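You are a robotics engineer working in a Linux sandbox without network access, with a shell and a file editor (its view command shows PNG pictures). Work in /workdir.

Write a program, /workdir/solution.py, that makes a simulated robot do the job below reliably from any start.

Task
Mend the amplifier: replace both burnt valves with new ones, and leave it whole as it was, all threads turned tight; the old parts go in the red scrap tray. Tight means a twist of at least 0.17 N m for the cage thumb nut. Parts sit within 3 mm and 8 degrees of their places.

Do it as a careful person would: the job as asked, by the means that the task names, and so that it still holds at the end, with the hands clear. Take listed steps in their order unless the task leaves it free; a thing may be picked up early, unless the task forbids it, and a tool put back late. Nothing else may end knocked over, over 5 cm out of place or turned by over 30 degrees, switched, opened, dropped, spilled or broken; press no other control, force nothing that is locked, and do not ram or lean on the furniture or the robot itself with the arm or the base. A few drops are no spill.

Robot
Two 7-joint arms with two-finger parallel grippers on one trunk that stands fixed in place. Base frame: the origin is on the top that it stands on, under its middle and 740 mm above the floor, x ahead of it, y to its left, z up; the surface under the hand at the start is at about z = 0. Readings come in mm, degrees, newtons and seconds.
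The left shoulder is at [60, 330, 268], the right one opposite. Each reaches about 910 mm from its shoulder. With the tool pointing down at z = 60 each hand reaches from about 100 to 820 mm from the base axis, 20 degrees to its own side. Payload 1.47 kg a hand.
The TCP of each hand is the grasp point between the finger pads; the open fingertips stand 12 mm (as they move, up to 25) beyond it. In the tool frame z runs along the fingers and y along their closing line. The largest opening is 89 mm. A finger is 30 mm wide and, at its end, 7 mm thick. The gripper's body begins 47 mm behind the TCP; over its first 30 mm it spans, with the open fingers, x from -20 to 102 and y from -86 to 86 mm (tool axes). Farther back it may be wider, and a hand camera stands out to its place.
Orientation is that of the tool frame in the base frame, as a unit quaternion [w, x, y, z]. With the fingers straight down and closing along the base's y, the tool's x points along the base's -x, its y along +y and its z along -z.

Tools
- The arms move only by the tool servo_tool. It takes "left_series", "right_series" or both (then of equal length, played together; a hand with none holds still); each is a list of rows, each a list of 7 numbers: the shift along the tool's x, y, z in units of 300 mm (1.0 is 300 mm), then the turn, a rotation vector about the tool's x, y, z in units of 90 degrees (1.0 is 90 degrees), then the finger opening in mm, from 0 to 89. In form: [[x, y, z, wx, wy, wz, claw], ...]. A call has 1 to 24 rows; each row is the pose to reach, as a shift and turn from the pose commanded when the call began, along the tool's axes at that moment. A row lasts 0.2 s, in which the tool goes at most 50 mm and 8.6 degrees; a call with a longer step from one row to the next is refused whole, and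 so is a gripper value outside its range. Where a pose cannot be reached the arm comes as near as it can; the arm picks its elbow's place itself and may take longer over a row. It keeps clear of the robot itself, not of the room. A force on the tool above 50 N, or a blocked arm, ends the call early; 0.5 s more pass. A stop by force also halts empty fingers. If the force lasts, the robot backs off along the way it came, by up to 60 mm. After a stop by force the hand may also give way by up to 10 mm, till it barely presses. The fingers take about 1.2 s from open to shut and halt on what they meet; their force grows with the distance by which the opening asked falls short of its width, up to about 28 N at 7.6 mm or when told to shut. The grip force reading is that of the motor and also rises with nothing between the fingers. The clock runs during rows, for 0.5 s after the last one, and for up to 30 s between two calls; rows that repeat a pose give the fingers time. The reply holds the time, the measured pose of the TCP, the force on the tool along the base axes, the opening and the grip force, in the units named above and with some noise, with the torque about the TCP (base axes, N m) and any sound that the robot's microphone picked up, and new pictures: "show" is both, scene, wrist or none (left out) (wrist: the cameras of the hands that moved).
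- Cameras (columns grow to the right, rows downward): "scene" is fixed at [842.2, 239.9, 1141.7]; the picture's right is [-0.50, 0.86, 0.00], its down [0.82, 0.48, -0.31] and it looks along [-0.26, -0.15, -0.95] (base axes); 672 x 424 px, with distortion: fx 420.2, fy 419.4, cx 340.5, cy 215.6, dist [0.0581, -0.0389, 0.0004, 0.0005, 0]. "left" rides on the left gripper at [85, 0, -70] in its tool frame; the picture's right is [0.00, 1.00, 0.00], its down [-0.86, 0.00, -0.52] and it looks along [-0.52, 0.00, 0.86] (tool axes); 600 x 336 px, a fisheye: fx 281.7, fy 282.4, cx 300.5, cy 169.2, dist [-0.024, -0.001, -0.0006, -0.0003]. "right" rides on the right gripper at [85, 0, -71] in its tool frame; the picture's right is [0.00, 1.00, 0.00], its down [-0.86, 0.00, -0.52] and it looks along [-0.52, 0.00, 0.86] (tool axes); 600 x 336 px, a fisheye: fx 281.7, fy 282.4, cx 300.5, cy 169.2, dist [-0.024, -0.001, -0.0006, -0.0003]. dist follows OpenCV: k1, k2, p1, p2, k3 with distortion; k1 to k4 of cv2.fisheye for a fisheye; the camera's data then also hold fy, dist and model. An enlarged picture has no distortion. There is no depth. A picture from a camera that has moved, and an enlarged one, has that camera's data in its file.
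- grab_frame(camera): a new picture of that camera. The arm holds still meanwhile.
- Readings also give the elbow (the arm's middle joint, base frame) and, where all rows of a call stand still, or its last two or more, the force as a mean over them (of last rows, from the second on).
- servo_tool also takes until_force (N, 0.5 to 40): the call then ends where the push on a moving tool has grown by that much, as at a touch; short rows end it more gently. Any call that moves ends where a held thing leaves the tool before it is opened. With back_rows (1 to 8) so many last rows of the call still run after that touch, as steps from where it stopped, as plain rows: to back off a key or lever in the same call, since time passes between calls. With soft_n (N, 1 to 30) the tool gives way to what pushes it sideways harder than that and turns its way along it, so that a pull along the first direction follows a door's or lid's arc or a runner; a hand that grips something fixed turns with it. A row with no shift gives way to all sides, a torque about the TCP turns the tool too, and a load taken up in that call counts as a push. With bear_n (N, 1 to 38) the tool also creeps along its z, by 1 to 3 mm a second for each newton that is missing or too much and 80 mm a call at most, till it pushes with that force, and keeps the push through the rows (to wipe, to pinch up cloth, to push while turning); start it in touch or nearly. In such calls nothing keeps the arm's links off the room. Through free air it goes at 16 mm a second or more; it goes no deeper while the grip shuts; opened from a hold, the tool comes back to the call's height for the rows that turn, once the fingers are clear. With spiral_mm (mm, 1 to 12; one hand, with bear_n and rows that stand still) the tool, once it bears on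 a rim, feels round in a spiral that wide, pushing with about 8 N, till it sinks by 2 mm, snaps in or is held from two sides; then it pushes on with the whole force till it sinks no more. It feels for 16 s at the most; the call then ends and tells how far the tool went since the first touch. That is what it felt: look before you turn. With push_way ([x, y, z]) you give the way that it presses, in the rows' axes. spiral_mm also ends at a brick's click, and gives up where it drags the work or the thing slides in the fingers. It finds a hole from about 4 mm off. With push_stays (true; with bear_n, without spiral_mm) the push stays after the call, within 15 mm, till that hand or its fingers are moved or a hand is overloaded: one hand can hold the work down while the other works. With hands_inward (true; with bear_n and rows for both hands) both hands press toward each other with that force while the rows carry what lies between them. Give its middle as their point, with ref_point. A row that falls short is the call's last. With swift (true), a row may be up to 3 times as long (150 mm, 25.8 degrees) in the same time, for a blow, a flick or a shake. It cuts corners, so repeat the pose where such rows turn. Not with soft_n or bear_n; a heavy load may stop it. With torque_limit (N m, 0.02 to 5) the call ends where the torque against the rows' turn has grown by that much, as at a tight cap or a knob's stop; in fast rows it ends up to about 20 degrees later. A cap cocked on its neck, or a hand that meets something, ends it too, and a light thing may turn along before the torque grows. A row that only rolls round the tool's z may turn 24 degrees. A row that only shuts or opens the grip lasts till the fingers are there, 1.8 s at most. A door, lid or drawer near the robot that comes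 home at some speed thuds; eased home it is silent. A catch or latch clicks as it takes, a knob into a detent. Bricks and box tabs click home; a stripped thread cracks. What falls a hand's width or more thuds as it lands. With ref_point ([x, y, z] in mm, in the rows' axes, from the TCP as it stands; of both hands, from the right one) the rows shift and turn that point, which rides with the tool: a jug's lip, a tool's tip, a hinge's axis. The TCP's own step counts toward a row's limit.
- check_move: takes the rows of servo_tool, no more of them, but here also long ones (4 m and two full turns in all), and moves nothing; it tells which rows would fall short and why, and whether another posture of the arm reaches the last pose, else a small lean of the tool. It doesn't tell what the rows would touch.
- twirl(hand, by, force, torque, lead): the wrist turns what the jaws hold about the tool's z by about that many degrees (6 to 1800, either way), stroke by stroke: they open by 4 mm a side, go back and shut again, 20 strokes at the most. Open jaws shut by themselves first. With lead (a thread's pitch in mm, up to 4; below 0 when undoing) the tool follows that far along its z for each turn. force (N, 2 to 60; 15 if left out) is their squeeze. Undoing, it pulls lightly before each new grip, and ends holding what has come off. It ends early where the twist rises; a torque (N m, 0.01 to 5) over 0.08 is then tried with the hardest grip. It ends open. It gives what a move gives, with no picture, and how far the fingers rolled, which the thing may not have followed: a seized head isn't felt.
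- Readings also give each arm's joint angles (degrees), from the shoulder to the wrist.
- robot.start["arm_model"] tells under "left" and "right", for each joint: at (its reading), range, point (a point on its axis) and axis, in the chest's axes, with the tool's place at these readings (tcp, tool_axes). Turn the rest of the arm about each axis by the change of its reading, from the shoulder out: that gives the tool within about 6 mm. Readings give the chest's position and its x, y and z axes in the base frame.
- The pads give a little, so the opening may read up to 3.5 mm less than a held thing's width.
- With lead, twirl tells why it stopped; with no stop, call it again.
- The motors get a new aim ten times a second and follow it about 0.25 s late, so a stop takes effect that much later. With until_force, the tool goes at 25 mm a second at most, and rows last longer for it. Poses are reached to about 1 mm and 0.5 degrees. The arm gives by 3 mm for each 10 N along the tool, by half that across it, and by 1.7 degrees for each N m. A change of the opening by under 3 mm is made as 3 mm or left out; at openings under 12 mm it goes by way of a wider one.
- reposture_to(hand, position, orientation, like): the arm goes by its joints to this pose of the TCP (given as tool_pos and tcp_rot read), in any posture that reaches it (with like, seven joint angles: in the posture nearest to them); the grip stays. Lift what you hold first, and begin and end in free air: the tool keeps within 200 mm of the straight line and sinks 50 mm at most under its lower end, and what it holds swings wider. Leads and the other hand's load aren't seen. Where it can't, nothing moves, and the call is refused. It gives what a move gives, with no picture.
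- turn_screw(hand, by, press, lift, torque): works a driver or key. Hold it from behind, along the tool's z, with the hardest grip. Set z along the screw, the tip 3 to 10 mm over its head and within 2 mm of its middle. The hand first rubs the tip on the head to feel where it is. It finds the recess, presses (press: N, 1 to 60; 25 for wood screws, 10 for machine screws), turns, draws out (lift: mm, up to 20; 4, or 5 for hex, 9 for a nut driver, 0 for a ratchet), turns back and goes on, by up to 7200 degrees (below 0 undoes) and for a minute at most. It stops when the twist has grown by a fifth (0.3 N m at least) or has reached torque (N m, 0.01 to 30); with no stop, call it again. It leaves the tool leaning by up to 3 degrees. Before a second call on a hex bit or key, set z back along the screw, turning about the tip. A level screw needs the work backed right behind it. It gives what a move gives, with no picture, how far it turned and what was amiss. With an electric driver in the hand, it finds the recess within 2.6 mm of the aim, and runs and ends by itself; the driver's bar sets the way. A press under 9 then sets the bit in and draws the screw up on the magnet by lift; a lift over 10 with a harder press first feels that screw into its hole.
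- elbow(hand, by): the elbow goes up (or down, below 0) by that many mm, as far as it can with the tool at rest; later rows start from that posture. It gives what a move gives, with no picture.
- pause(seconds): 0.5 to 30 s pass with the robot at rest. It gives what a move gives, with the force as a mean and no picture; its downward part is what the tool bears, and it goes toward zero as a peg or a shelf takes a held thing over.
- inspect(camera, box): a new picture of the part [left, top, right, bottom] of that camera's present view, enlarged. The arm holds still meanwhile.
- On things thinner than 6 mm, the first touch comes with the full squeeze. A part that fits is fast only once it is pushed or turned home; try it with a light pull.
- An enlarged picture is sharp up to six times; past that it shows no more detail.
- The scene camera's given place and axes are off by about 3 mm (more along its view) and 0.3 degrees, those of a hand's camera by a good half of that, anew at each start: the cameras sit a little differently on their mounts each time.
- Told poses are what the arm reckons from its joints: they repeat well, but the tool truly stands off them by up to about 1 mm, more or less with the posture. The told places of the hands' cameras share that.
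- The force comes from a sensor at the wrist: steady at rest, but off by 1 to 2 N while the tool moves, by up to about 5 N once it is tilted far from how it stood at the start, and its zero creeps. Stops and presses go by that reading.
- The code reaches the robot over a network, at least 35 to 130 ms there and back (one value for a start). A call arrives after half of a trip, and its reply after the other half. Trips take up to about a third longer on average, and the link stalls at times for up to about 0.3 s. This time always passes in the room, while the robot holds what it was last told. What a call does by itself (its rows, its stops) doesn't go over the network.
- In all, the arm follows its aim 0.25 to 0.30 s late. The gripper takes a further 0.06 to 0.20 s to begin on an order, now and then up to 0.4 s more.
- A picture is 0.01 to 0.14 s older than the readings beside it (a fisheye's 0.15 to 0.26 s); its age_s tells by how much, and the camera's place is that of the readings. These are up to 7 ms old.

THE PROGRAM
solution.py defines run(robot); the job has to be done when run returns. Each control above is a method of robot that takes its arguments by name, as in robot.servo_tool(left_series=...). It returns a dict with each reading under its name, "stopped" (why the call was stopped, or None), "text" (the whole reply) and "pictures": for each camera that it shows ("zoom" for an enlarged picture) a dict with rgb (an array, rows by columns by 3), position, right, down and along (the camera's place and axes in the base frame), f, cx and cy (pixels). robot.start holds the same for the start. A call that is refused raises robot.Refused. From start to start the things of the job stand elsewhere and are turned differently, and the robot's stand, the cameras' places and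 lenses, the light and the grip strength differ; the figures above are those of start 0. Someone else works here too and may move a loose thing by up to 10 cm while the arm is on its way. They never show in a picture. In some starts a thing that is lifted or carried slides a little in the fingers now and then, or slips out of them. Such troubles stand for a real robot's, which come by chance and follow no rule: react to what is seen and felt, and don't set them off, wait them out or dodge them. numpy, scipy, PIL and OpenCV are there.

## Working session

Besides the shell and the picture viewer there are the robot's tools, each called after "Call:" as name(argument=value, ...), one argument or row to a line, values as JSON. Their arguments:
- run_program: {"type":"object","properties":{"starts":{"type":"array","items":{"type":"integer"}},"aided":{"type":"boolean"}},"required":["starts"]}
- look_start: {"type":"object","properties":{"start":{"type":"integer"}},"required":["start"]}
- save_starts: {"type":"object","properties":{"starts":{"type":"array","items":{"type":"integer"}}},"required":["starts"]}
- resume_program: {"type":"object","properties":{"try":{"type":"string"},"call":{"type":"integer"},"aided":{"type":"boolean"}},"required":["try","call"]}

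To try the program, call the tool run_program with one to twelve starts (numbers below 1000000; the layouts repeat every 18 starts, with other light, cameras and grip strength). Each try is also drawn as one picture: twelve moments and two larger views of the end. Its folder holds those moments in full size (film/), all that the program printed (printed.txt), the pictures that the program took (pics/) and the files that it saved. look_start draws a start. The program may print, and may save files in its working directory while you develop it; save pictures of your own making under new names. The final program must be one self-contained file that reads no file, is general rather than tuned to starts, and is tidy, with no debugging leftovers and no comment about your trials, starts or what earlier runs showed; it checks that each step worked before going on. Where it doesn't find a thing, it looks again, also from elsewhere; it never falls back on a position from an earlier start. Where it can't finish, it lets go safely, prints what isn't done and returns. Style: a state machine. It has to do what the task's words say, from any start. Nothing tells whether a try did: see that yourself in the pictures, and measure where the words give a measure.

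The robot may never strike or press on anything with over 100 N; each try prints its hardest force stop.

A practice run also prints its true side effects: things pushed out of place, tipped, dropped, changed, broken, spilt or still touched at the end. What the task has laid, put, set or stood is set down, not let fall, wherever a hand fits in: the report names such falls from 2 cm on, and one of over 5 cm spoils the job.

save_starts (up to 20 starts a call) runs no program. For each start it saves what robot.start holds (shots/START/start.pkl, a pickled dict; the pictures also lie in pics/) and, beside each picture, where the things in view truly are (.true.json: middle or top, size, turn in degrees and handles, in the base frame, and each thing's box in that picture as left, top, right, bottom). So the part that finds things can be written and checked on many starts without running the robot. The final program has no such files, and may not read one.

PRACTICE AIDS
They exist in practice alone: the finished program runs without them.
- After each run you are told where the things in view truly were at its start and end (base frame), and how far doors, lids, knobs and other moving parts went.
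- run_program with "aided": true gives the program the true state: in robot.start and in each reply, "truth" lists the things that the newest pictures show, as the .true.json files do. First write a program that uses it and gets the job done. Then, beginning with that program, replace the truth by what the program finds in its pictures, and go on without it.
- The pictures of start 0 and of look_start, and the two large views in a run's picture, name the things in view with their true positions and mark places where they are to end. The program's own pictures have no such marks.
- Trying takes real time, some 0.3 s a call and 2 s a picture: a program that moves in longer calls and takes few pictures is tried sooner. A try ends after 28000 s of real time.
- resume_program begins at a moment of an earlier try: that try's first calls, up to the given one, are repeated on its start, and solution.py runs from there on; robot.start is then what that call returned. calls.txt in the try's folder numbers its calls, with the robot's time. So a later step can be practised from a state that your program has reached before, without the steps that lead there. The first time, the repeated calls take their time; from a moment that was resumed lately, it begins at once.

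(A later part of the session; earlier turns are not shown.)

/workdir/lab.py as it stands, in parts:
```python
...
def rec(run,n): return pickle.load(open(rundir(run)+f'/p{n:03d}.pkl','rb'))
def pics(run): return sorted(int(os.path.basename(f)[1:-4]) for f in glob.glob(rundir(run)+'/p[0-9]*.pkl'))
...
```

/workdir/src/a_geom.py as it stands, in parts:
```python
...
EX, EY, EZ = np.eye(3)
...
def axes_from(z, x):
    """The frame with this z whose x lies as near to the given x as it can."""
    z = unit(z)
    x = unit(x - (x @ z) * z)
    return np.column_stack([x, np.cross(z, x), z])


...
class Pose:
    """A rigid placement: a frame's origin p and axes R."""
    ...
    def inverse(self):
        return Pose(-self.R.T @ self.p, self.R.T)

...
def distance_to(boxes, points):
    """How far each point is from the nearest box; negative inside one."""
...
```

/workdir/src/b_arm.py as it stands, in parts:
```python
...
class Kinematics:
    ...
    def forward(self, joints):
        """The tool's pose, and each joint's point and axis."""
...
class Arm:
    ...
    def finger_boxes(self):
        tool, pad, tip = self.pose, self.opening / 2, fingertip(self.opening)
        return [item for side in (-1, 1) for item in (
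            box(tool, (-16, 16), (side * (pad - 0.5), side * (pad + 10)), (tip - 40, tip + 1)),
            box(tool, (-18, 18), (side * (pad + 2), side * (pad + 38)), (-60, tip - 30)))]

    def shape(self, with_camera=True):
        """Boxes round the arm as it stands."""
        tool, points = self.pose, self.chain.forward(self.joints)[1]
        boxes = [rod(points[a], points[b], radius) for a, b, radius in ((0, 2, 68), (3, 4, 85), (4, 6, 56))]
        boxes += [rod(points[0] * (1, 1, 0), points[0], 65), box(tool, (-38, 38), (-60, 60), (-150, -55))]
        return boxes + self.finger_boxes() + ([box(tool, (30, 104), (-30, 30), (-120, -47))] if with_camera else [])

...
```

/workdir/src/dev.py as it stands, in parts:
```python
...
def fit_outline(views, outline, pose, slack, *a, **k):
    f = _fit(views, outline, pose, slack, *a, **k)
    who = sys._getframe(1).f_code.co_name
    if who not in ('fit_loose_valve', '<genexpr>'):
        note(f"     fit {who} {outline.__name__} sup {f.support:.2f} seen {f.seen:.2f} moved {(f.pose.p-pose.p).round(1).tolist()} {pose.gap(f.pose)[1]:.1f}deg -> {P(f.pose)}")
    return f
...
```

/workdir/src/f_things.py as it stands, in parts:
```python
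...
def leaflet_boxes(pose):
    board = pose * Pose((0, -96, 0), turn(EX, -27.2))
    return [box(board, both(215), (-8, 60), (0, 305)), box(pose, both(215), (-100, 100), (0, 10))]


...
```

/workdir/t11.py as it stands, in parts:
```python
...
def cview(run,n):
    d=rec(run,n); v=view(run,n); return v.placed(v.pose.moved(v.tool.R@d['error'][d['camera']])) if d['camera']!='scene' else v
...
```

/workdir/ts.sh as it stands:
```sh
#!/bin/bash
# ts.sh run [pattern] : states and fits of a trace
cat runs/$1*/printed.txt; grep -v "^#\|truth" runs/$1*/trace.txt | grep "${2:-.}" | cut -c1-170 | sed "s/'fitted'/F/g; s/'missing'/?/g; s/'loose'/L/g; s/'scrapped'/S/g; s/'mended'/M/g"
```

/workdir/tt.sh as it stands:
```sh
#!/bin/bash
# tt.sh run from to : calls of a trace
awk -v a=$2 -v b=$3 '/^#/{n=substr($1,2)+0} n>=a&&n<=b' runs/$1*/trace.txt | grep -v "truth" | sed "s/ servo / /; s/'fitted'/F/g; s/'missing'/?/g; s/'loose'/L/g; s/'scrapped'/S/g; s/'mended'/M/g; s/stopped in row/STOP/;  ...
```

```bash
cd /workdir; ./ts.sh 016_start70 | grep -v "furnish\|mount_error" | cut -c1-200; echo; ./ts.sh 016_start67 | grep -v "furnish\|mount_error" | cut -c1-200; ./tt.sh 016_start67 66 94 230
```

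```text
== survey (call 0) real 0s [F, F, F, F, F, ?, ?]
== search_seats (call 9) real 34s [F, F, F, F, F, ?, ?]
== search_block (call 9) real 34s [F, F, F, F, F, ?, ?]
     fit search_block block_outline sup 1.00 seen 1.00 moved [5.0, 6.4, -0.0] 0.0deg -> [581.9,-225.5,-0.0] yaw 90.0 z[0.0,-0.0,1.0]
     fit search_block block_outline sup 0.94 seen 1.00 moved [-2.5, -4.1, -0.0] 0.0deg -> [579.3,-229.6,-0.0] yaw 90.0 z[0.0,-0.0,1.0]
     fit search_block valve_outline sup 0.06 seen 1.00 moved [0.6, 0.4, 0.0] 1.8deg -> [579.9,-192.3,54.0] yaw 90.0 z[0.028,0.013,1.0]
     fit search_block valve_outline sup 0.10 seen 1.00 moved [-1.2, -0.5, -0.0] 0.4deg -> [578.1,-267.2,54.0] yaw 90.0 z[-0.003,0.006,1.0]
      likely valve [[635, -186, 0], [551, -322, 0], [495, -490, 0], [603, -134, 0], [635, -106, 50], [467, -470, 0], [839, -382, 0], [631, -54, 110]]
      fit_loose_valve 0.85 [633.2,-165.6,17.2] yaw 96.1 z[-0.13,0.99,-0.047]
      looks_burnt False
      fit_loose_valve 0.76 [570.8,-323.9,16.8] yaw 0.4 z[0.998,0.018,-0.054]
      looks_burnt False
== fetch_lying (call 26) real 100s [F, F, F, F, F, L, L]
== roll_away (call 26) real 100s [F, F, F, F, F, L, L]
     fit sight valve_outline sup 0.75 seen 1.00 moved [-0.3, 0.3, -0.0] 0.3deg -> [632.9,-165.3,15.3] yaw 97.5 z[-0.135,0.99,-0.035]
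== find_again (call 36) real 138s [F, F, F, F, F, L, L]
      fit_loose_valve 0.92 [641.4,-163.2,15.7] yaw 96.0 z[-0.113,0.993,-0.045]
      fit_loose_valve 0.92 [641.4,-163.2,15.7] yaw 96.0 z[-0.112,0.993,-0.045]
      looks_burnt False
== fetch_lying (call 40) real 155s [F, F, F, F, F, L, L]
== roll_away (call 40) real 156s [F, F, F, F, F, L, L]
     fit sight valve_outline sup 0.65 seen 1.00 moved [-0.3, -0.1, 0.0] 0.7deg -> [641.1,-163.3,15.3] yaw 96.5 z[-0.1,0.994,-0.035]
== find_again (call 50) real 198s [F, F, F, F, F, L, L]
      fit_loose_valve 0.94 [650.1,-159.8,17.5] yaw 96.0 z[-0.112,0.992,-0.053]
      looks_burnt False
== fetch_lying (call 54) real 212s [F, F, F, F, F, L, L]
== pick_up (call 54) real 212s [F, F, F, F, F, L, L]
     fit sight valve_outline sup 0.87 seen 1.00 moved [-0.1, 1.6, -0.1] 0.2deg -> [650.0,-158.1,15.2] yaw 96.5 z[-0.11,0.993,-0.035]
== hand_over (call 64) real 244s [F, F, F, F, F, 'held', L]
     fit see_load valve_outline sup 0.79 seen 0.88 moved [-0.5, -1.1, -0.2] 0.4deg -> [497.6,-130.9,268.6] yaw -88.7 z[0.128,0.761,0.636]
     fit circle valve_outline sup 0.52 seen 0.85 moved [0.3, 2.7, -0.3] 0.3deg -> [497.9,-128.2,268.3] yaw -88.7 z[0.133,0.761,0.635]
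      stripe_turned [497.9,-128.2,268.3] yaw -142.2 z[0.133,0.761,0.635] clarity 0.58
== plug (call 83) real 324s [F, F, F, F, F, 'held', L]
     fit see_load valve_outline sup 0.51 seen 0.88 moved [1.8, -0.9, 1.9] 1.8deg -> [500.0,-129.2,270.0] yaw -141.0 z[0.136,0.739,0.66]
     fit see_tray tray_outline sup 0.56 seen 0.89 moved [2.9, 1.9, -0.0] 0.6deg -> [558.8,386.8,-0.0] yaw 87.8 z[0.0,-0.0,1.0]
== fetch_lying (call 91) real 366s [F, F, F, F, F, S, L]
== roll_away (call 91) real 366s [F, F, F, F, F, S, L]
     fit sight valve_outline sup 0.84 seen 1.00 moved [0.2, 0.6, -0.0] 0.2deg -> [570.9,-323.3,15.3] yaw 1.0 z[0.999,0.015,-0.035]
== find_again (call 102) real 403s [F, F, F, F, F, S, L]
      fit_loose_valve 0.82 [571.1,-340.4,14.2] yaw -1.3 z[1.0,0.031,-0.003]
      looks_burnt False
== fetch_lying (call 106) real 418s [F, F, F, F, F, S, L]
== pick_up (call 106) real 418s [F, F, F, F, F, S, L]
     fit sight valve_outline sup 0.92 seen 1.00 moved [1.4, 1.2, -0.0] 0.6deg -> [572.5,-339.3,15.2] yaw 1.8 z[0.999,0.021,-0.035]
== hand_over (call 116) real 452s [F, F, F, F, F, S, 'held']
     fit see_load valve_outline sup 0.66 seen 0.91 moved [0.0, 0.3, 1.2] 0.6deg -> [497.3,-130.0,271.3] yaw -90.3 z[0.136,0.747,0.651]
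     fit circle valve_outline sup 0.53 seen 0.89 moved [1.8, 1.1, -1.6] 0.8deg -> [499.1,-128.9,269.7] yaw -90.2 z[0.141,0.755,0.641]
      stripe_turned [499.1,-128.9,269.7] yaw -155.8 z[0.141,0.755,0.641] clarity 0.53
== plug (call 134) real 541s [F, F, F, F, F, S, 'held']

plug: the new valve does not come to rest where it should
plug: the new valve does not come to rest where it should
== survey (call 0) real 0s [F, F, F, F, F, ?, ?]
== search_seats (call 9) real 34s [F, F, F, F, F, ?, ?]
== search_block (call 9) real 34s [F, F, F, F, F, ?, ?]
     fit search_block block_outline sup 1.00 seen 1.00 moved [-1.5, -0.9, 0.0] 0.5deg -> [602.7,-241.9,0.0] yaw 85.1 z[0.0,-0.0,1.0]
     fit search_block block_outline sup 0.98 seen 1.00 moved [0.3, 0.4, 0.0] 0.2deg -> [602.9,-241.4,0.0] yaw 85.2 z[0.0,-0.0,1.0]
     fit search_block valve_outline sup 0.12 seen 1.00 moved [-0.6, 1.2, 0.0] 2.8deg -> [605.4,-203.4,54.0] yaw 85.3 z[0.044,0.02,0.999]
     fit search_block valve_outline sup 0.08 seen 1.00 moved [-0.2, -0.6, -0.0] 0.7deg -> [599.6,-278.9,54.0] yaw 85.2 z[-0.012,0.005,1.0]
      likely valve [[671, -257, 0], [619, -149, 0], [635, -101, 0], [523, -501, 0], [491, -489, 0], [639, -69, 0], [639, -25, 0], [615, -5, 50]]
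      fit_loose_valve 0.73 [665.0,-236.0,16.3] yaw 86.9 z[0.092,0.993,-0.068]
      looks_burnt False
      fit_loose_valve 0.74 [605.6,-137.4,41.1] yaw -90.0 z[0.05,0.577,0.815]
      looks_burnt False
== fetch_lying (call 26) real 100s [F, F, F, F, F, L, L]
== roll_away (call 26) real 101s [F, F, F, F, F, L, L]
     fit sight valve_outline sup 0.59 seen 1.00 moved [0.3, 0.0, -0.0] 0.3deg -> [665.3,-235.9,15.3] yaw 84.7 z[0.096,0.995,-0.035]
== find_again (call 36) real 139s [F, F, F, F, F, L, L]
      fit_loose_valve 0.90 [672.2,-236.7,16.0] yaw 79.3 z[0.114,0.993,-0.043]
      looks_burnt False
== fetch_lying (call 40) real 155s [F, F, F, F, F, L, L]
== pick_up (call 40) real 155s [F, F, F, F, F, L, L]
     fit sight valve_outline sup 0.81 seen 1.00 moved [-0.4, 0.4, -0.0] 0.3deg -> [671.9,-236.3,15.3] yaw 83.5 z[0.109,0.993,-0.035]
== hand_over (call 50) real 190s [F, F, F, F, F, 'held', L]
     fit see_load valve_outline sup 0.75 seen 0.91 moved [0.7, 0.8, 0.4] 0.1deg -> [500.3,-128.1,268.3] yaw -101.6 z[0.132,0.759,0.638]
     fit circle valve_outline sup 0.53 seen 0.91 moved [3.1, -0.6, 2.5] 0.7deg -> [503.4,-128.7,270.9] yaw -101.6 z[0.125,0.752,0.647]
      stripe_turned [503.4,-128.7,270.9] yaw -171.6 z[0.125,0.752,0.647] clarity 0.44
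== plug (call 68) real 276s [F, F, F, F, F, 'held', L]
     fit see_load valve_outline sup 0.36 seen 0.89 moved [-0.7, -0.6, 2.2] 1.2deg -> [503.3,-128.3,272.6] yaw -170.7 z[0.118,0.739,0.663]
     fit see_load valve_outline sup 0.40 seen 0.85 moved [0.7, 0.9, -2.7] 2.8deg -> [504.7,-126.8,267.7] yaw -170.0 z[0.111,0.721,0.684]
     fit see_load valve_outline sup 0.51 seen 0.97 moved [-1.8, -16.3, -23.1] 10.5deg -> [502.1,-144.0,247.2] yaw -167.1 z[0.075,0.629,0.774]
     fit see_tray tray_outline sup 1.00 seen 0.86 moved [2.5, -1.0, 0.0] 0.0deg -> [569.2,415.6,0.0] yaw 54.5 z[-0.0,-0.0,1.0]
!! SETBACK plug
== recover (call 75) real 314s [F, F, F, F, F, 'held', L]
== survey (call 78) real 329s [F, F, F, F, F, 'held', L]
== plug (call 87) real 368s [F, F, F, F, F, 'held', L]
     fit see_load valve_outline sup 0.42 seen 0.97 moved [-0.3, 0.2, 2.1] 2.0deg -> [599.8,475.0,327.8] yaw 35.3 z[0.002,0.146,0.989]
     fit see_load valve_outline sup 0.56 seen 0.97 moved [-0.3, -3.8, 0.0] 8.5deg -> [599.9,470.9,325.7] yaw 35.5 z[0.003,0.032,0.999]
     fit see_tray tray_outline sup 0.92 seen 0.89 moved [-1.0, 3.0, -0.0] 0.0deg -> [565.7,419.0,-0.0] yaw 54.5 z[0.0,0.0,1.0]
!! SETBACK plug
#66 t=103.1 (5r) r[1] [500.1,-155.6,270.9] F[-0.3,0.1,-0.6] T[0.05,-0.01,-0.03] op 55.1/0.1 j7 81.2
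#67 t=104.3 (3r) r[3] [510.0,-201.4,323.3] F[-0.3,0.2,-0.3] T[0.02,-0.02,-0.04] op 55.1/0.1 j7 82.1
#68 t=107.1 (8r) r[11] [419.1,-378.1,358.9] F[0.0,0.1,-0.1] T[-0.01,0.0,-0.01] op 88.9/0.0 j7 11.8
== plug (call 68) real 276s [F, F, F, F, F, 'held', L]
#69 t=107.1 (1r) inspe left
     fit see_load valve_outline sup 0.36 seen 0.89 moved [-0.7, -0.6, 2.2] 1.2deg -> [503.3,-128.3,272.6] yaw -170.7 z[0.118,0.739,0.663]
     fit see_load valve_outline sup 0.40 seen 0.85 moved [0.7, 0.9, -2.7] 2.8deg -> [504.7,-126.8,267.7] yaw -170.0 z[0.111,0.721,0.684]
     fit see_load valve_outline sup 0.51 seen 0.97 moved [-1.8, -16.3, -23.1] 10.5deg -> [502.1,-144.0,247.2] yaw -167.1 z[0.075,0.629,0.774]
#70 t=110.8 (10r) l[14] [543.4,412.8,237.4] F[0.1,0.3,0.2] T[-0.04,0.01,0.0] op 28.8/27.8 j7 -1.5
#71 t=110.8 (1r) inspe left
     fit see_tray tray_outline sup 1.00 seen 0.86 moved [2.5, -1.0, 0.0] 0.0deg -> [569.2,415.6,0.0] yaw 54.5 z[-0.0,-0.0,1.0]
#72 t=116.5 (15r) l[21] [500.5,403.4,86.1] F[0.1,0.1,1.6] T[-0.16,0.16,0.0] op 28.8/28.4 j7 167.5
#73 t=117.6 (3r) l[2] [500.2,403.8,72.1] F[0.2,0.4,1.6] T[-0.17,0.17,-0.03] op 28.8/27.6 j7 169.5
#74 t=119.4 (5r) l[6] [500.2,403.5,43.4] F[0.3,-0.1,1.7] T[-0.15,0.19,0.04] op 28.8/27.7 j7 173.2 until_force=2.5
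#75 t=120.4 (3r) l[1] [499.5,403.3,86.4] F[0.3,-0.3,1.5] T[-0.15,0.19,0.04] op 28.8/28.1 j7 167.3
!! SETBACK plug
== recover (call 75) real 314s [F, F, F, F, F, 'held', L]
#76 t=121.4 (3r) l[2] [499.5,403.2,86.3] F[0.2,-0.2,1.6] T[-0.14,0.17,0.03] op 28.8/27.5 j7 167.2
#77 t=123.4 (5r) l[7] [455.3,367.3,104.0] F[0.5,0.1,1.6] T[-0.15,0.18,0.02] op 28.8/28.4 j7 164.8 the left wrist leant on something, up to 4 N
#78 t=124.4 (6r) r[2] [419.4,-378.0,358.9] F[-0.1,0.1,-0.1] T[-0.01,-0.01,-0.01] op 88.9/0.1 j7 11.8
== survey (call 78) real 329s [F, F, F, F, F, 'held', L]
#79 t=127.5 (8r) l[12] [419.4,379.3,360.1] F[-0.1,0.1,-0.2] T[-0.02,-0.03,0.0] op 28.8/28.0 j7 5.2
#80 t=129.5 (5r) r[7] [579.6,-302.5,385.3] F[0.0,0.0,-0.1] T[0.0,0.0,0.0] op 88.9/0.0 j7 87.5
#81 t=129.5 (2r) inspe right
#82 t=131.6 (5r) r[7] [419.2,-378.1,358.7] F[-0.1,0.1,0.1] T[0.0,-0.02,-0.01] op 88.9/0.1 j7 11.8
#83 t=133.8 (5r) l[8] [559.8,161.9,385.7] F[0.0,-0.1,0.0] T[0.01,-0.01,0.0] op 28.8/27.8 j7 106.0
#84 t=133.8 (2r) inspe left
#85 t=136.5 (7r) l[10] [600.3,482.3,384.9] F[-0.1,0.0,0.0] T[0.0,-0.03,0.0] op 28.8/28.1 j7 67.6
#86 t=136.5 (1r) inspe left
#87 t=136.5 (1r) grab_ scene
     fit furnish <lambda> sup 0.81 seen 1.00 moved [2.1, 0.7, 0.0] 0.2deg -> [564.1,66.7,0.0] yaw 88.2 z[0.0,-0.0,1.0]
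     fit furnish <lambda> sup 0.84 seen 0.67 moved [1.0, 5.7, -0.0] 0.4deg -> [563.0,71.7,-0.0] yaw 88.4 z[0.0,-0.0,1.0]
     fit furnish <lambda> sup 0.53 seen 0.60 moved [-1.1, -9.6, -0.0] 0.9deg -> [560.9,56.4,-0.0] yaw 87.1 z[0.0,-0.0,1.0]
     fit furnish <lambda> sup 0.89 seen 1.00 moved [-1.4, -3.0, 0.0] 0.2deg -> [560.6,63.0,0.0] yaw 88.2 z[0.0,0.0,1.0]
     fit furnish tray_outline sup 0.86 seen 1.00 moved [5.0, -9.4, -0.0] 1.4deg -> [567.0,410.6,-0.0] yaw 54.6 z[-0.0,-0.0,1.0]
     fit furnish tray_outline sup 0.96 seen 0.99 moved [4.7, -4.0, -0.0] 1.5deg -> [566.7,416.0,-0.0] yaw 54.5 z[0.0,0.0,1.0]
     fit furnish tray_outline sup 0.92 seen 0.86 moved [5.5, 3.6, -0.0] 0.4deg -> [567.5,423.6,-0.0] yaw 55.6 z[-0.0,-0.0,1.0]
     fit furnish tray_outline sup 0.96 seen 1.00 moved [2.7, -13.4, -0.0] 1.4deg -> [564.7,406.6,-0.0] yaw 54.6 z[-0.0,0.0,1.0]
     fit furnish block_outline sup 1.00 seen 1.00 moved [0.1, -1.5, 0.0] 1.5deg -> [604.1,-241.5,0.0] yaw 85.5 z[0.0,-0.0,1.0]
     fit furnish block_outline sup 0.66 seen 0.40 moved [-3.8, -12.5, 0.0] 7.9deg -> [600.2,-252.5,0.0] yaw 76.1 z[-0.0,0.0,1.0]
     fit furnish block_outline sup 0.87 seen 1.00 moved [-4.1, 1.9, -0.0] 1.0deg -> [599.9,-238.1,-0.0] yaw 85.0 z[-0.0,0.0,1.0]
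     fit furnish block_outline sup 1.00 seen 1.00 moved [-3.1, -6.7, -0.0] 1.1deg -> [600.9,-246.7,-0.0] yaw 85.1 z[-0.0,-0.0,1.0]
== plug (call 87) real 368s [F, F, F, F, F, 'held', L]
#88 t=136.5 (3r) inspe left
     fit see_load valve_outline sup 0.42 seen 0.97 moved [-0.3, 0.2, 2.1] 2.0deg -> [599.8,475.0,327.8] yaw 35.3 z[0.002,0.146,0.989]
     fit see_load valve_outline sup 0.56 seen 0.97 moved [-0.3, -3.8, 0.0] 8.5deg -> [599.9,470.9,325.7] yaw 35.5 z[0.003,0.032,0.999]
#89 t=139.6 (6r) l[7] [542.6,411.0,237.0] F[0.1,0.4,0.3] T[-0.05,0.02,0.0] op 28.8/28.0 j7 -1.1
#90 t=139.6 (1r) inspe left
     fit see_tray tray_outline sup 0.92 seen 0.89 moved [-1.0, 3.0, -0.0] 0.0deg -> [565.7,419.0,-0.0] yaw 54.5 z[0.0,0.0,1.0]
#91 t=144.3 (13r) l[15] [518.0,398.1,97.4] F[-0.2,0.0,1.3] T[-0.16,0.14,-0.02] op 28.8/28.3 j7 157.6
#92 t=145.3 (3r) l[2] [518.1,398.3,82.7] F[-0.1,0.0,1.2] T[-0.15,0.14,-0.02] op 28.8/27.7 j7 160.2
#93 t=147.1 (5r) l[6] [518.0,398.6,54.7] F[-0.3,0.1,0.9] T[-0.12,0.1,-0.03] op 28.8/28.1 j7 164.6 until_force=2.5
#94 t=148.1 (3r) l[1] [517.9,398.5,97.5] F[-0.2,0.0,0.9] T[-0.11,0.1,-0.02] op 28.8/27.6 j7 157.5
!! SETBACK plug
```

View /workdir/runs/016_start67/film.png

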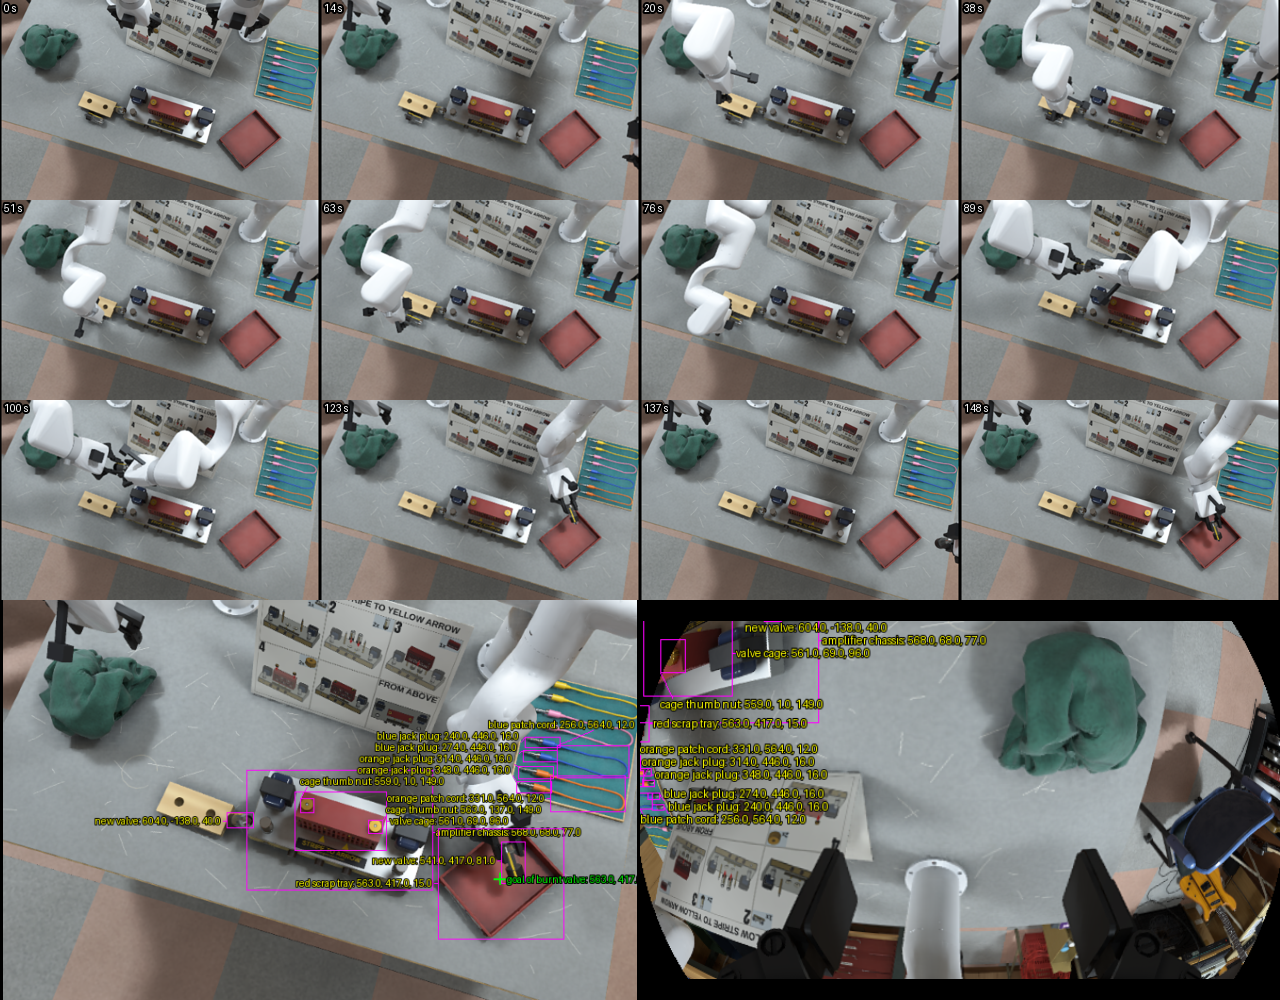

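```bash
cd /workdir && cat t11.py pk.py; ls runs/016_start67/film; python3 - <<'EOF'
import pickle, cv2, numpy as np
ims=[]
for run,n in (('016_start67',69),('016_start67',88),('015_start71',113),('016_start70',84)):
    d=pickle.load(open(f'runs/{run}/p{n:03d}.pkl','rb')); im=np.array(d['pic']['rgb']); print(im.shape); ims.append(cv2.resize(im,(450,450)))
f=sorted(__import__('glob').glob('runs/016_start67/film/*'))
fr=cv2.imread([x for x in f if '123' in x or '09' in x][0])[:,:,::-1]
top=np.hstack(ims); fr=cv2.resize(fr,None,fx=1.5,fy=1.5); pad=np.zeros((fr.shape[0],top.shape[1],3),np.uint8); pad[:,:fr.shape[1]]=fr
cv2.imwrite('v/a.png',np.vstack([top,pad])[:,:,::-1])
EOF
```

```text
from lab import *
import lab
def cview(run,n):
    d=rec(run,n); v=view(run,n); return v.placed(v.pose.moved(v.tool.R@d['error'][d['camera']])) if d['camera']!='scene' else v
if __name__=='__main__':
  ims=[]; run='013_start3'
  for n in (99,116,168,209):
    n=min(pics(run),key=lambda k:abs(k-n)); v=cview(run,n); v.screens=[]
    H=v.tool*Pose((0,0,32),axes_from(-EZ,EX)); ims.append(draw(v,valve_outline,H)); print(n)
  grid('v/a.png',ims,2,1.5)
import sys,pickle,cv2,numpy as np
# pk.py out cols scale run n1 n2 ... : montage of saved pictures
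out,cols,sc,run=sys.argv[1],int(sys.argv[2]),float(sys.argv[3]),sys.argv[4]
ims=[]
for n in sys.argv[5:]:
    r=run
    if ':' in n: r,n=n.split(':')
    import glob; r=glob.glob(f'/workdir/runs/{r}*')[0]
    i=pickle.load(open(f'{r}/p{int(n):03d}.pkl','rb'))['pic']['rgb'][:,:,::-1].copy()
    i=cv2.resize(i,None,fx=sc,fy=sc,interpolation=cv2.INTER_AREA if sc<1 else cv2.INTER_CUBIC)
    cv2.putText(i,n,(3,14),0,.5,(0,255,0),1); ims.append(i)
rows=[]
for k in range(0,len(ims),cols):
    r=ims[k:k+cols]; h=max(i.shape[0] for i in r)
    rows.append(np.hstack([cv2.copyMakeBorder(i,0,h-i.shape[0]+2,0,2,0) for i in r]))
w=max(r.shape[1] for r in rows)
cv2.imwrite(out,np.vstack([cv2.copyMakeBorder(r,0,0,0,w-r.shape[1],0) for r in rows]))
00_0s.png
01_14s.png
02_20s.png
03_38s.png
04_51s.png
05_63s.png
06_76s.png
07_89s.png
08_100s.png
09_123s.png
10_137s.png
11_148s.png
(600, 600, 3)
(600, 600, 3)
(600, 600, 3)
(600, 600, 3)
```

View /workdir/v/a.png

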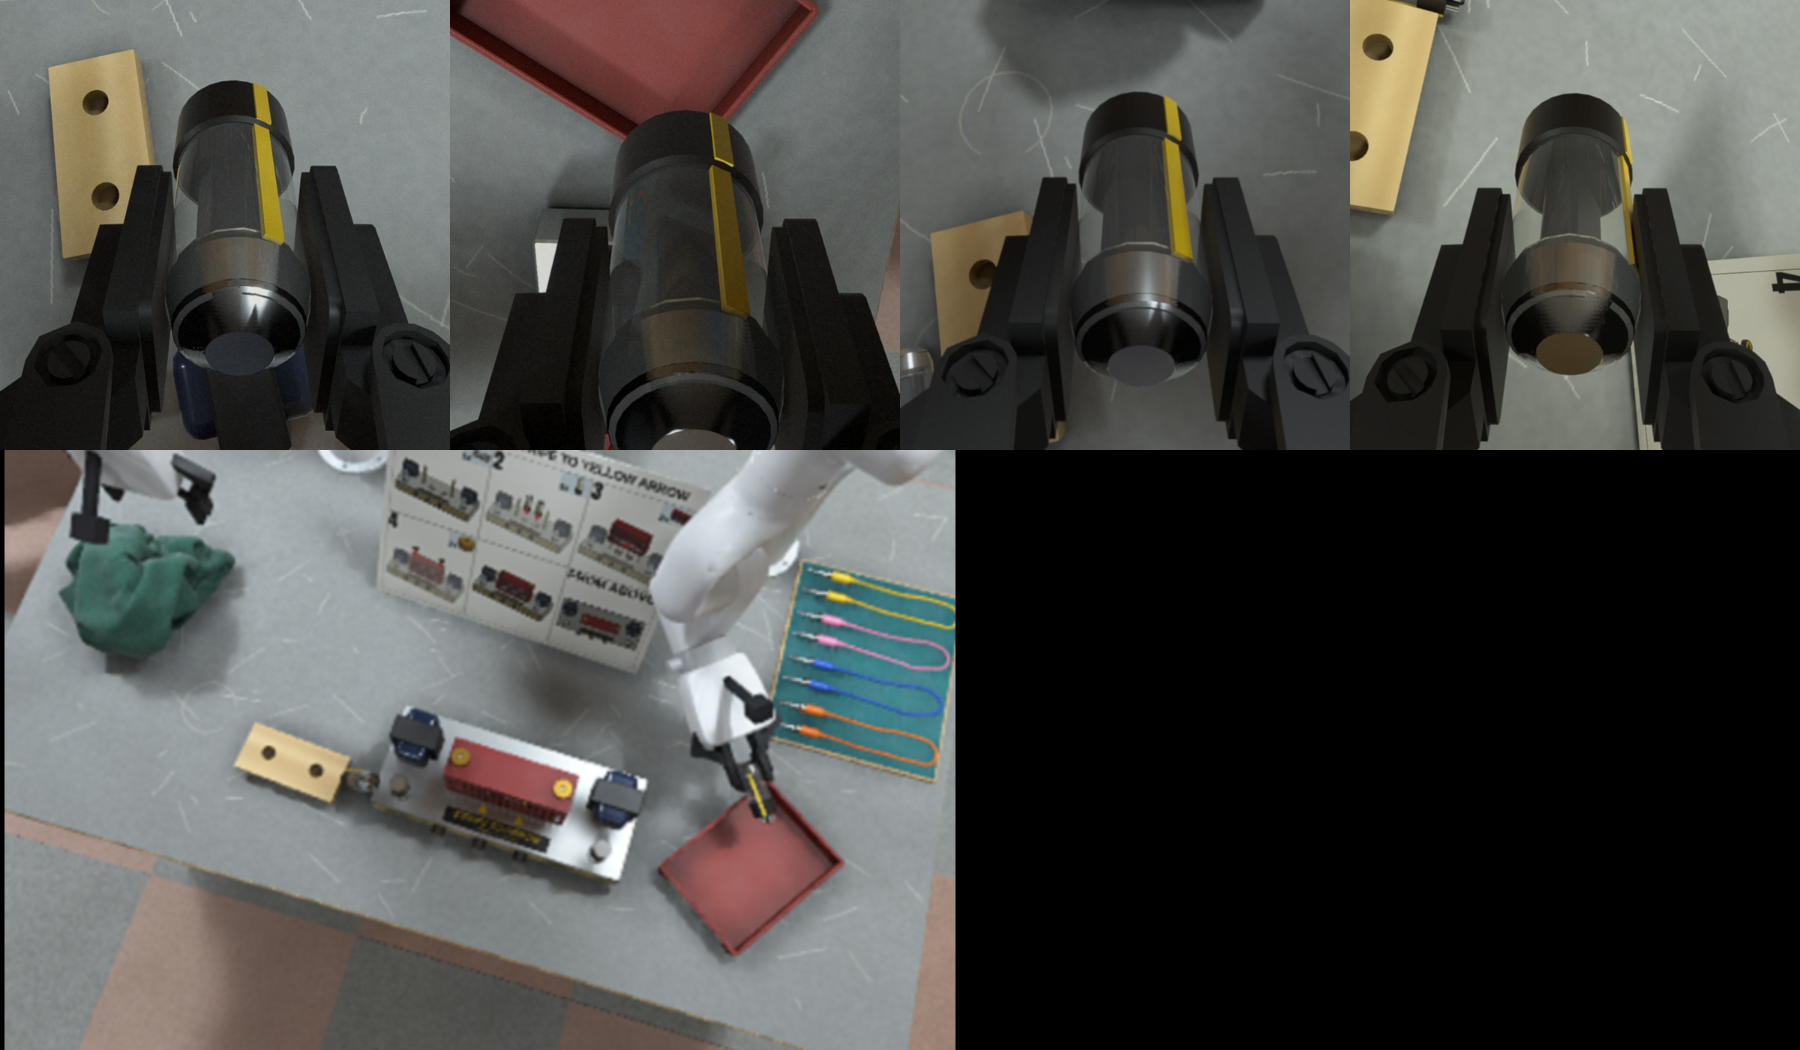

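```bash
cd /workdir; cat lab.py; cat > t14.py <<'EOF'
from t11 import *
cases=[('016_start67',69),('016_start67',88),('015_start71',113),('016_start70',84),('013_start3',99),('013_start3',116),('013_start3',168),('013_start3',209)]
for run,n in cases:
    n=min(pics(run),key=lambda k:abs(k-n)); v=cview(run,n); d=rec(run,n)
    class A(Arm):
        def __init__(s): s.side=d['camera']; s.link=type('L',(),{'latest':d['state']})
    v.screens=A().finger_boxes()
    held=Pose((0,0,32),axes_from(-EZ,EX)); out=[]
    for ys in (0.3,2.0):
      for shift,tilt in ((2,3),(6,12),(12,25)):
        f=fit_outline([v],valve_outline,v.tool*held,[shift,ys,shift,0,tilt,0],frame=v.tool*Pose(held.p,np.eye(3)))
        h=v.tool.inverse()*f.pose
        out.append(f"{f.support:.2f} {h.p.round(1)} {np.degrees(np.arctan2(h.R[0,2],-h.R[2,2])):.0f}")
    print(run,n,'\n   ',' | '.join(out[:3]),'\n   ',' | '.join(out[3:]))
EOF
python3 t14.py
```

```text
import glob,pickle,sys,json,time,os
def use(*names):
    g=globals()
    for n in names: exec(compile(open(f'/workdir/src/{n}.py').read(),n,'exec'),g)
use(*[os.path.basename(f)[:-3] for f in sorted(glob.glob('/workdir/src/[a-z]_*.py'))])
MODEL=pickle.load(open('/workdir/shots/0/start.pkl','rb'))['arm_model']
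def rundir(run): return sorted(glob.glob(f'/workdir/runs/{run}*'))[0]
def rec(run,n): return pickle.load(open(rundir(run)+f'/p{n:03d}.pkl','rb'))
def pics(run): return sorted(int(os.path.basename(f)[1:-4]) for f in glob.glob(rundir(run)+'/p[0-9]*.pkl'))
class Fake:
    def __init__(s,state): s.start=dict(state); s.start.setdefault('arm_model',MODEL)
def arms_of(state):
    link=Link(Fake(state)); return {h:Arm(link,h) for h in HANDS}
def mkview(pic,cam,state):
    arms=arms_of(state); own=arms.get(cam)
    v=View(pic,own.pose if own else None,[b for a in arms.values() for b in a.shape(with_camera=a is not own)]); v.cam=cam
    return v
GREY={}
def view(run,n):
    d=rec(run,n); v=mkview(d['pic'],d['camera'],d['state'])
    if run not in GREY:
        try: GREY[run]={c:w.grey for c,w in start(run)[1].items()}
        except Exception: GREY[run]={c:np.full(3,130.) for c in ('scene','left','right')}
    v.grey=GREY[run][d['camera']]; return v
def truth(run,n): return rec(run,n)['state'].get('truth',[])
def ortho(v,A,z,xr,yr,res=0.25,tick=10):
    xs=np.arange(xr[0],xr[1],res); ys=np.arange(yr[1],yr[0],-res)
    X,Y=np.meshgrid(xs,ys); P=A(np.stack([X,Y,np.full_like(X,z)],-1))
    im=sample(v.rgb,v.project(P))[:,:,::-1].copy()
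    for x in range(int(math.ceil(xr[0]/tick))*tick,int(xr[1]),tick):
        u=int((x-xr[0])/res); cv2.line(im,(u,0),(u,6),(0,255,0),1)
        if x%(2*tick)==0: cv2.putText(im,str(x),(u-10,18),0,.35,(0,255,0),1)
    for y in range(int(math.ceil(yr[0]/tick))*tick,int(yr[1]),tick):
        u=int((yr[1]-y)/res); cv2.line(im,(0,u),(6,u),(0,255,0),1)
        if y%(2*tick)==0: cv2.putText(im,str(y),(8,u+4),0,.35,(0,255,0),1)
    return im
def grid(out,ims,cols,scale=1):
    rows=[]
    if scale!=1: ims=[cv2.resize(i,None,fx=scale,fy=scale,interpolation=cv2.INTER_AREA if scale<1 else cv2.INTER_CUBIC) for i in ims]
    for k in range(0,len(ims),cols):
        r=ims[k:k+cols]; h=max(i.shape[0] for i in r)
        rows.append(np.hstack([cv2.copyMakeBorder(i,0,h-i.shape[0]+2,0,2,0) for i in r]))
    w=max(r.shape[1] for r in rows)
    cv2.imwrite(out,np.vstack([cv2.copyMakeBorder(r,0,0,0,w-r.shape[1],0) for r in rows]))
def dots(v,P,im=None,col=(0,255,0),r=14):
    im=v.rgb[:,:,::-1].copy() if im is None else im
    for u in v.project(P):
        if np.all(np.abs(u)<5000): cv2.circle(im,(int(round(u[0]*16)),int(round(u[1]*16))),r,col,-1,cv2.LINE_AA,4)
    return im
def draw(v,outline,pose,im=None,col=(0,255,0),screens=()):
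    P=pose(outline(pose.inverse()(v.pose.p))[:,:3])
    return dots(v,P[~hidden_by(list(screens)+v.screens,v.pose.p,P)],im,col)
def wire(v,boxes,im=None,col=(0,255,255)):
    im=v.rgb[:,:,::-1].copy() if im is None else im
    for pose,lo,hi in boxes:
        for ax in range(3):
            o=[k for k in range(3) if k!=ax]
            for a in (lo,hi):
                for b in (lo,hi):
                    P=np.zeros((12,3)); P[:,ax]=np.linspace(lo[ax],hi[ax],12); P[:,o[0]]=a[o[0]]; P[:,o[1]]=b[o[1]]
                    P=pose(P); P=P[(P-v.pose.p)@v.pose.R[:,2]>5]
                    if len(P)>1: cv2.polylines(im,[np.clip(v.project(P),-5000,5000).astype(np.int32)],False,col,1,cv2.LINE_AA)
    return im
def start(s):
    d=pickle.load(open(f'/workdir/shots/{s}/start.pkl' if isinstance(s,int) else rundir(s)+'/start.pkl','rb'))
    V={c:mkview(p,c,d) for c,p in d['pictures'].items()}
    for v in V.values(): v.grey=v.table_grey()
    if not isinstance(s,int): return d,V,d.get('truth')
    T=[]
    for c in V:
        for t in json.load(open(f'/workdir/shots/{s}/pics/000_{c}.true.json'))['things']:
            if not any(u['name']==t['name'] and u.get('centre')==t.get('centre') for u in T): T.append(t)
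    return d,V,T
def tr(T,name): return [t for t in T if t['name']==name]
RUNS=['011_start22','011_start30']+[f'012_start{s}' for s in (49,52,53,50,46,43,38,42)]
016_start67 69 
    0.40 [ 0.8  0.  31.7] -0 | 0.42 [-4.6  0.2 35.8] 5 | 0.47 [-8.1  0.3 54.6] 13 
    0.78 [ 2.2  2.9 33.8] 0 | 0.78 [ 2.2  2.9 33.8] 0 | 0.80 [ 2.   2.9 34. ] 0
016_start67 88 
    0.48 [ 3.6  0.3 30.4] 1 | 0.54 [ 4.3  0.4 29. ] 2 | 0.60 [ 6.4  0.8 26.1] 2 
    0.81 [ 1.3  1.6 32.6] -1 | 0.82 [ 1.8  1.7 33. ] 1 | 0.81 [ 1.8  1.7 33. ] 1
015_start71 113 
    0.40 [ 0.5  0.3 32.5] -0 | 0.44 [ 0.8  0.4 31.9] 2 | 0.44 [-6.   0.2 60.8] 20 
    0.76 [-1.   1.8 34. ] 0 | 0.76 [-1.   1.8 34. ] 0 | 0.76 [-1.   1.9 34. ] 0
016_start70 84 
    0.55 [ 1.8 -0.7 33.6] 1 | 0.75 [-2.3 -1.5 39.2] -2 | 0.68 [-2.8 -1.4 40.1] -2 
    0.64 [-0.  -1.5 36.6] 1 | 0.72 [-1.4 -1.6 38.6] 0 | 0.72 [-1.5 -1.6 38.7] -0
013_start3 99 
    0.63 [-0.9 -0.4 33. ] -2 | 0.63 [-1.  -0.4 33.1] -2 | 0.64 [-0.9 -0.4 33. ] -2 
    0.65 [-0.9 -0.4 33. ] -2 | 0.64 [-0.9 -0.4 33. ] -2 | 0.64 [-1.  -0.4 33. ] -2
013_start3 116 
    0.63 [-0.8  0.1 32.6] -2 | 0.63 [-0.8  0.1 32.6] -2 | 0.63 [-0.8  0.1 32.6] -2 
    0.64 [-0.8  0.1 32.6] -2 | 0.63 [-0.8  0.1 32.6] -2 | 0.64 [-0.9  0.1 32.6] -2
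013_start3 168 
    0.66 [-0.6  0.4 31.9] 1 | 0.73 [-2.1  0.2 33.3] -0 | 0.75 [-2.1  0.2 33.3] -0 
    0.67 [-0.6  0.4 31.8] 1 | 0.66 [-0.6  0.4 31.9] 1 | 0.67 [-0.6  0.4 31.8] 1
013_start3 209 
    0.62 [-0.2 -0.3 31.7] 1 | 0.65 [-2.3 -0.4 33.7] -2 | 0.61 [-0.2 -0.3 31.6] 1 
    0.63 [-0.1 -0.4 31.5] 1 | 0.66 [-2.2 -0.4 33.6] -2 | 0.65 [-2.3 -0.4 33.7] -2
```

```bash
cd /workdir && cat >> lab.py <<'EOF'
def load_ck(path):
    import builtins; builtins.LIB=globals()
    class U(pickle.Unpickler):
        def persistent_load(self,i): return None
    return U(open(glob.glob('/workdir/runs/'+path+'*')[0],'rb')).load()
EOF
cat > t15.py <<'EOF'
from lab import *
for ck in ('016_start67/ck_075','016_start67/ck_078'):
    job,state=load_ck(ck); h=job.left
    tool,pts,axes=h.chain.forward(h.joints); print(h.joints, tool.p.round(), h.link.latest['left_elbow']); print(pts.round())
    print('leaf',job.room.leaflet.p,job.room.leaflet.yaw)
    for a,b in ((pts[3],pts[4]),(pts[4],pts[5]),(pts[5],pts[6]),(pts[6],tool.p)):
        P=np.linspace(a,b,9); print(distance_to(leaflet_boxes(job.room.leaflet),P).round())
    print(tool.inverse()(pts).round())
EOF
python3 t15.py
```

```text
[   6.1   11.5    4.2  154.3 -125.8   64.1  167.3] [499. 404.  86.] [168.0, 314.0, 544.8]
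[[ 60. 330. 268.]
 [ 60. 330. 268.]
 [118. 324. 555.]
 [169. 314. 545.]
 [325. 282. 232.]
 [325. 282. 232.]
 [389. 313. 132.]]
leaf [216.   0.   0.] 82.0
[289. 249. 211. 175. 143. 120. 110. 109. 108.]
[108. 108. 108. 108. 108. 108. 108. 108. 108.]
[108. 112. 117. 121. 125. 130. 135. 139. 144.]
[144. 159. 175. 190. 206. 221. 236. 252. 267.]
[[  55. -222. -424.]
 [  55. -222. -424.]
 [ 341. -181. -472.]
 [ 341. -142. -437.]
 [  74.  -17. -247.]
 [  74.  -17. -247.]
 [  -0.   -0. -150.]]
[  11.1    2.8    9.4  161.6 -114.7   65.4  164.8] [456. 368. 104.] [122.8, 309.0, 558.0]
[[ 60. 330. 268.]
 [ 60. 330. 268.]
 [ 74. 327. 561.]
 [123. 309. 558.]
 [279. 248. 249.]
 [279. 248. 249.]
 [345. 277. 150.]]
leaf [216.   0.   0.] 82.0
[310. 267. 225. 183. 142. 105.  75.  63.  60.]
[60. 60. 60. 60. 60. 60. 60. 60. 60.]
[60. 64. 68. 72. 77. 81. 86. 90. 95.]
[ 95. 110. 126. 141. 156. 172. 187. 203. 218.]
[[  55. -222. -364.]
 [  55. -222. -364.]
 [ 337. -211. -445.]
 [ 342. -166. -419.]
 [  73.  -20. -247.]
 [  73.  -20. -247.]
 [  -0.   -0. -150.]]
```

```bash
cd /workdir && grep -h -B1 -A1 "bear_n=3" runs/016_start70/trace.txt runs/016_start67/trace.txt | cut -c1-170
```

```text
#33 t=51.8 (4r) servo r[3] [625.5,-186.4,56.4] F[0.0,-0.2,0.6] T[-0.01,0.02,0.01] op 12.0/0.4 j7 -8.3 until_force=2 stopped in row 3 (right hand): FORCE
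#34 t=55.0 (9r) servo r[13] [666.6,-180.8,56.7] F[-0.1,-0.1,3.8] T[-0.03,0.04,0.01] op 12.0/0.1 j7 -7.7 bear_n=3
#35 t=56.4 (4r) servo r[4] [666.4,-181.2,63.1] F[0.0,0.0,0.2] T[0.0,0.0,0.0] op 12.0/0.1 j7 -7.5
--
#47 t=76.2 (3r) servo r[3] [633.1,-183.8,56.2] F[0.2,-0.3,0.4] T[0.04,0.01,0.01] op 11.6/0.2 j7 -5.0 until_force=2 stopped in row 3 (right hand): FORCE
#48 t=79.4 (10r) servo r[13] [674.9,-179.2,56.6] F[-0.1,-0.3,3.5] T[0.07,0.03,0.01] op 11.6/0.1 j7 -4.6 bear_n=3
#49 t=80.8 (4r) servo r[4] [674.0,-179.5,62.7] F[0.0,-0.2,0.1] T[0.03,0.0,0.0] op 11.6/0.0 j7 -4.4
--
#99 t=154.9 (3r) servo r[3] [581.7,-312.7,54.6] F[0.2,-0.2,1.0] T[0.03,-0.02,0.02] op 11.6/0.0 j7 74.1 until_force=2 stopped in row 3 (right hand): FORCE
#100 t=158.2 (9r) servo r[13] [582.5,-355.4,54.8] F[-0.1,-0.5,3.0] T[0.04,-0.05,0.01] op 11.6/0.0 j7 69.3 bear_n=3
#101 t=159.6 (4r) servo r[4] [582.1,-355.3,62.1] F[-0.3,-0.2,0.4] T[0.04,-0.04,0.01] op 11.6/0.1 j7 69.8
--
#33 t=51.5 (3r) servo r[3] [657.2,-224.2,55.7] F[-0.2,0.5,0.5] T[-0.05,-0.03,0.0] op 11.9/0.0 j7 -1.3 until_force=2 stopped in row 3 (right hand): FORCE
#34 t=54.7 (9r) servo r[13] [698.3,-228.0,55.7] F[-0.4,0.7,4.1] T[-0.05,0.02,-0.02] op 11.9/0.1 j7 -0.5 bear_n=3
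#35 t=56.1 (4r) servo r[4] [697.9,-228.1,62.0] F[0.0,0.1,-0.1] T[0.0,0.0,-0.01] op 11.9/0.0 j7 -0.3
```

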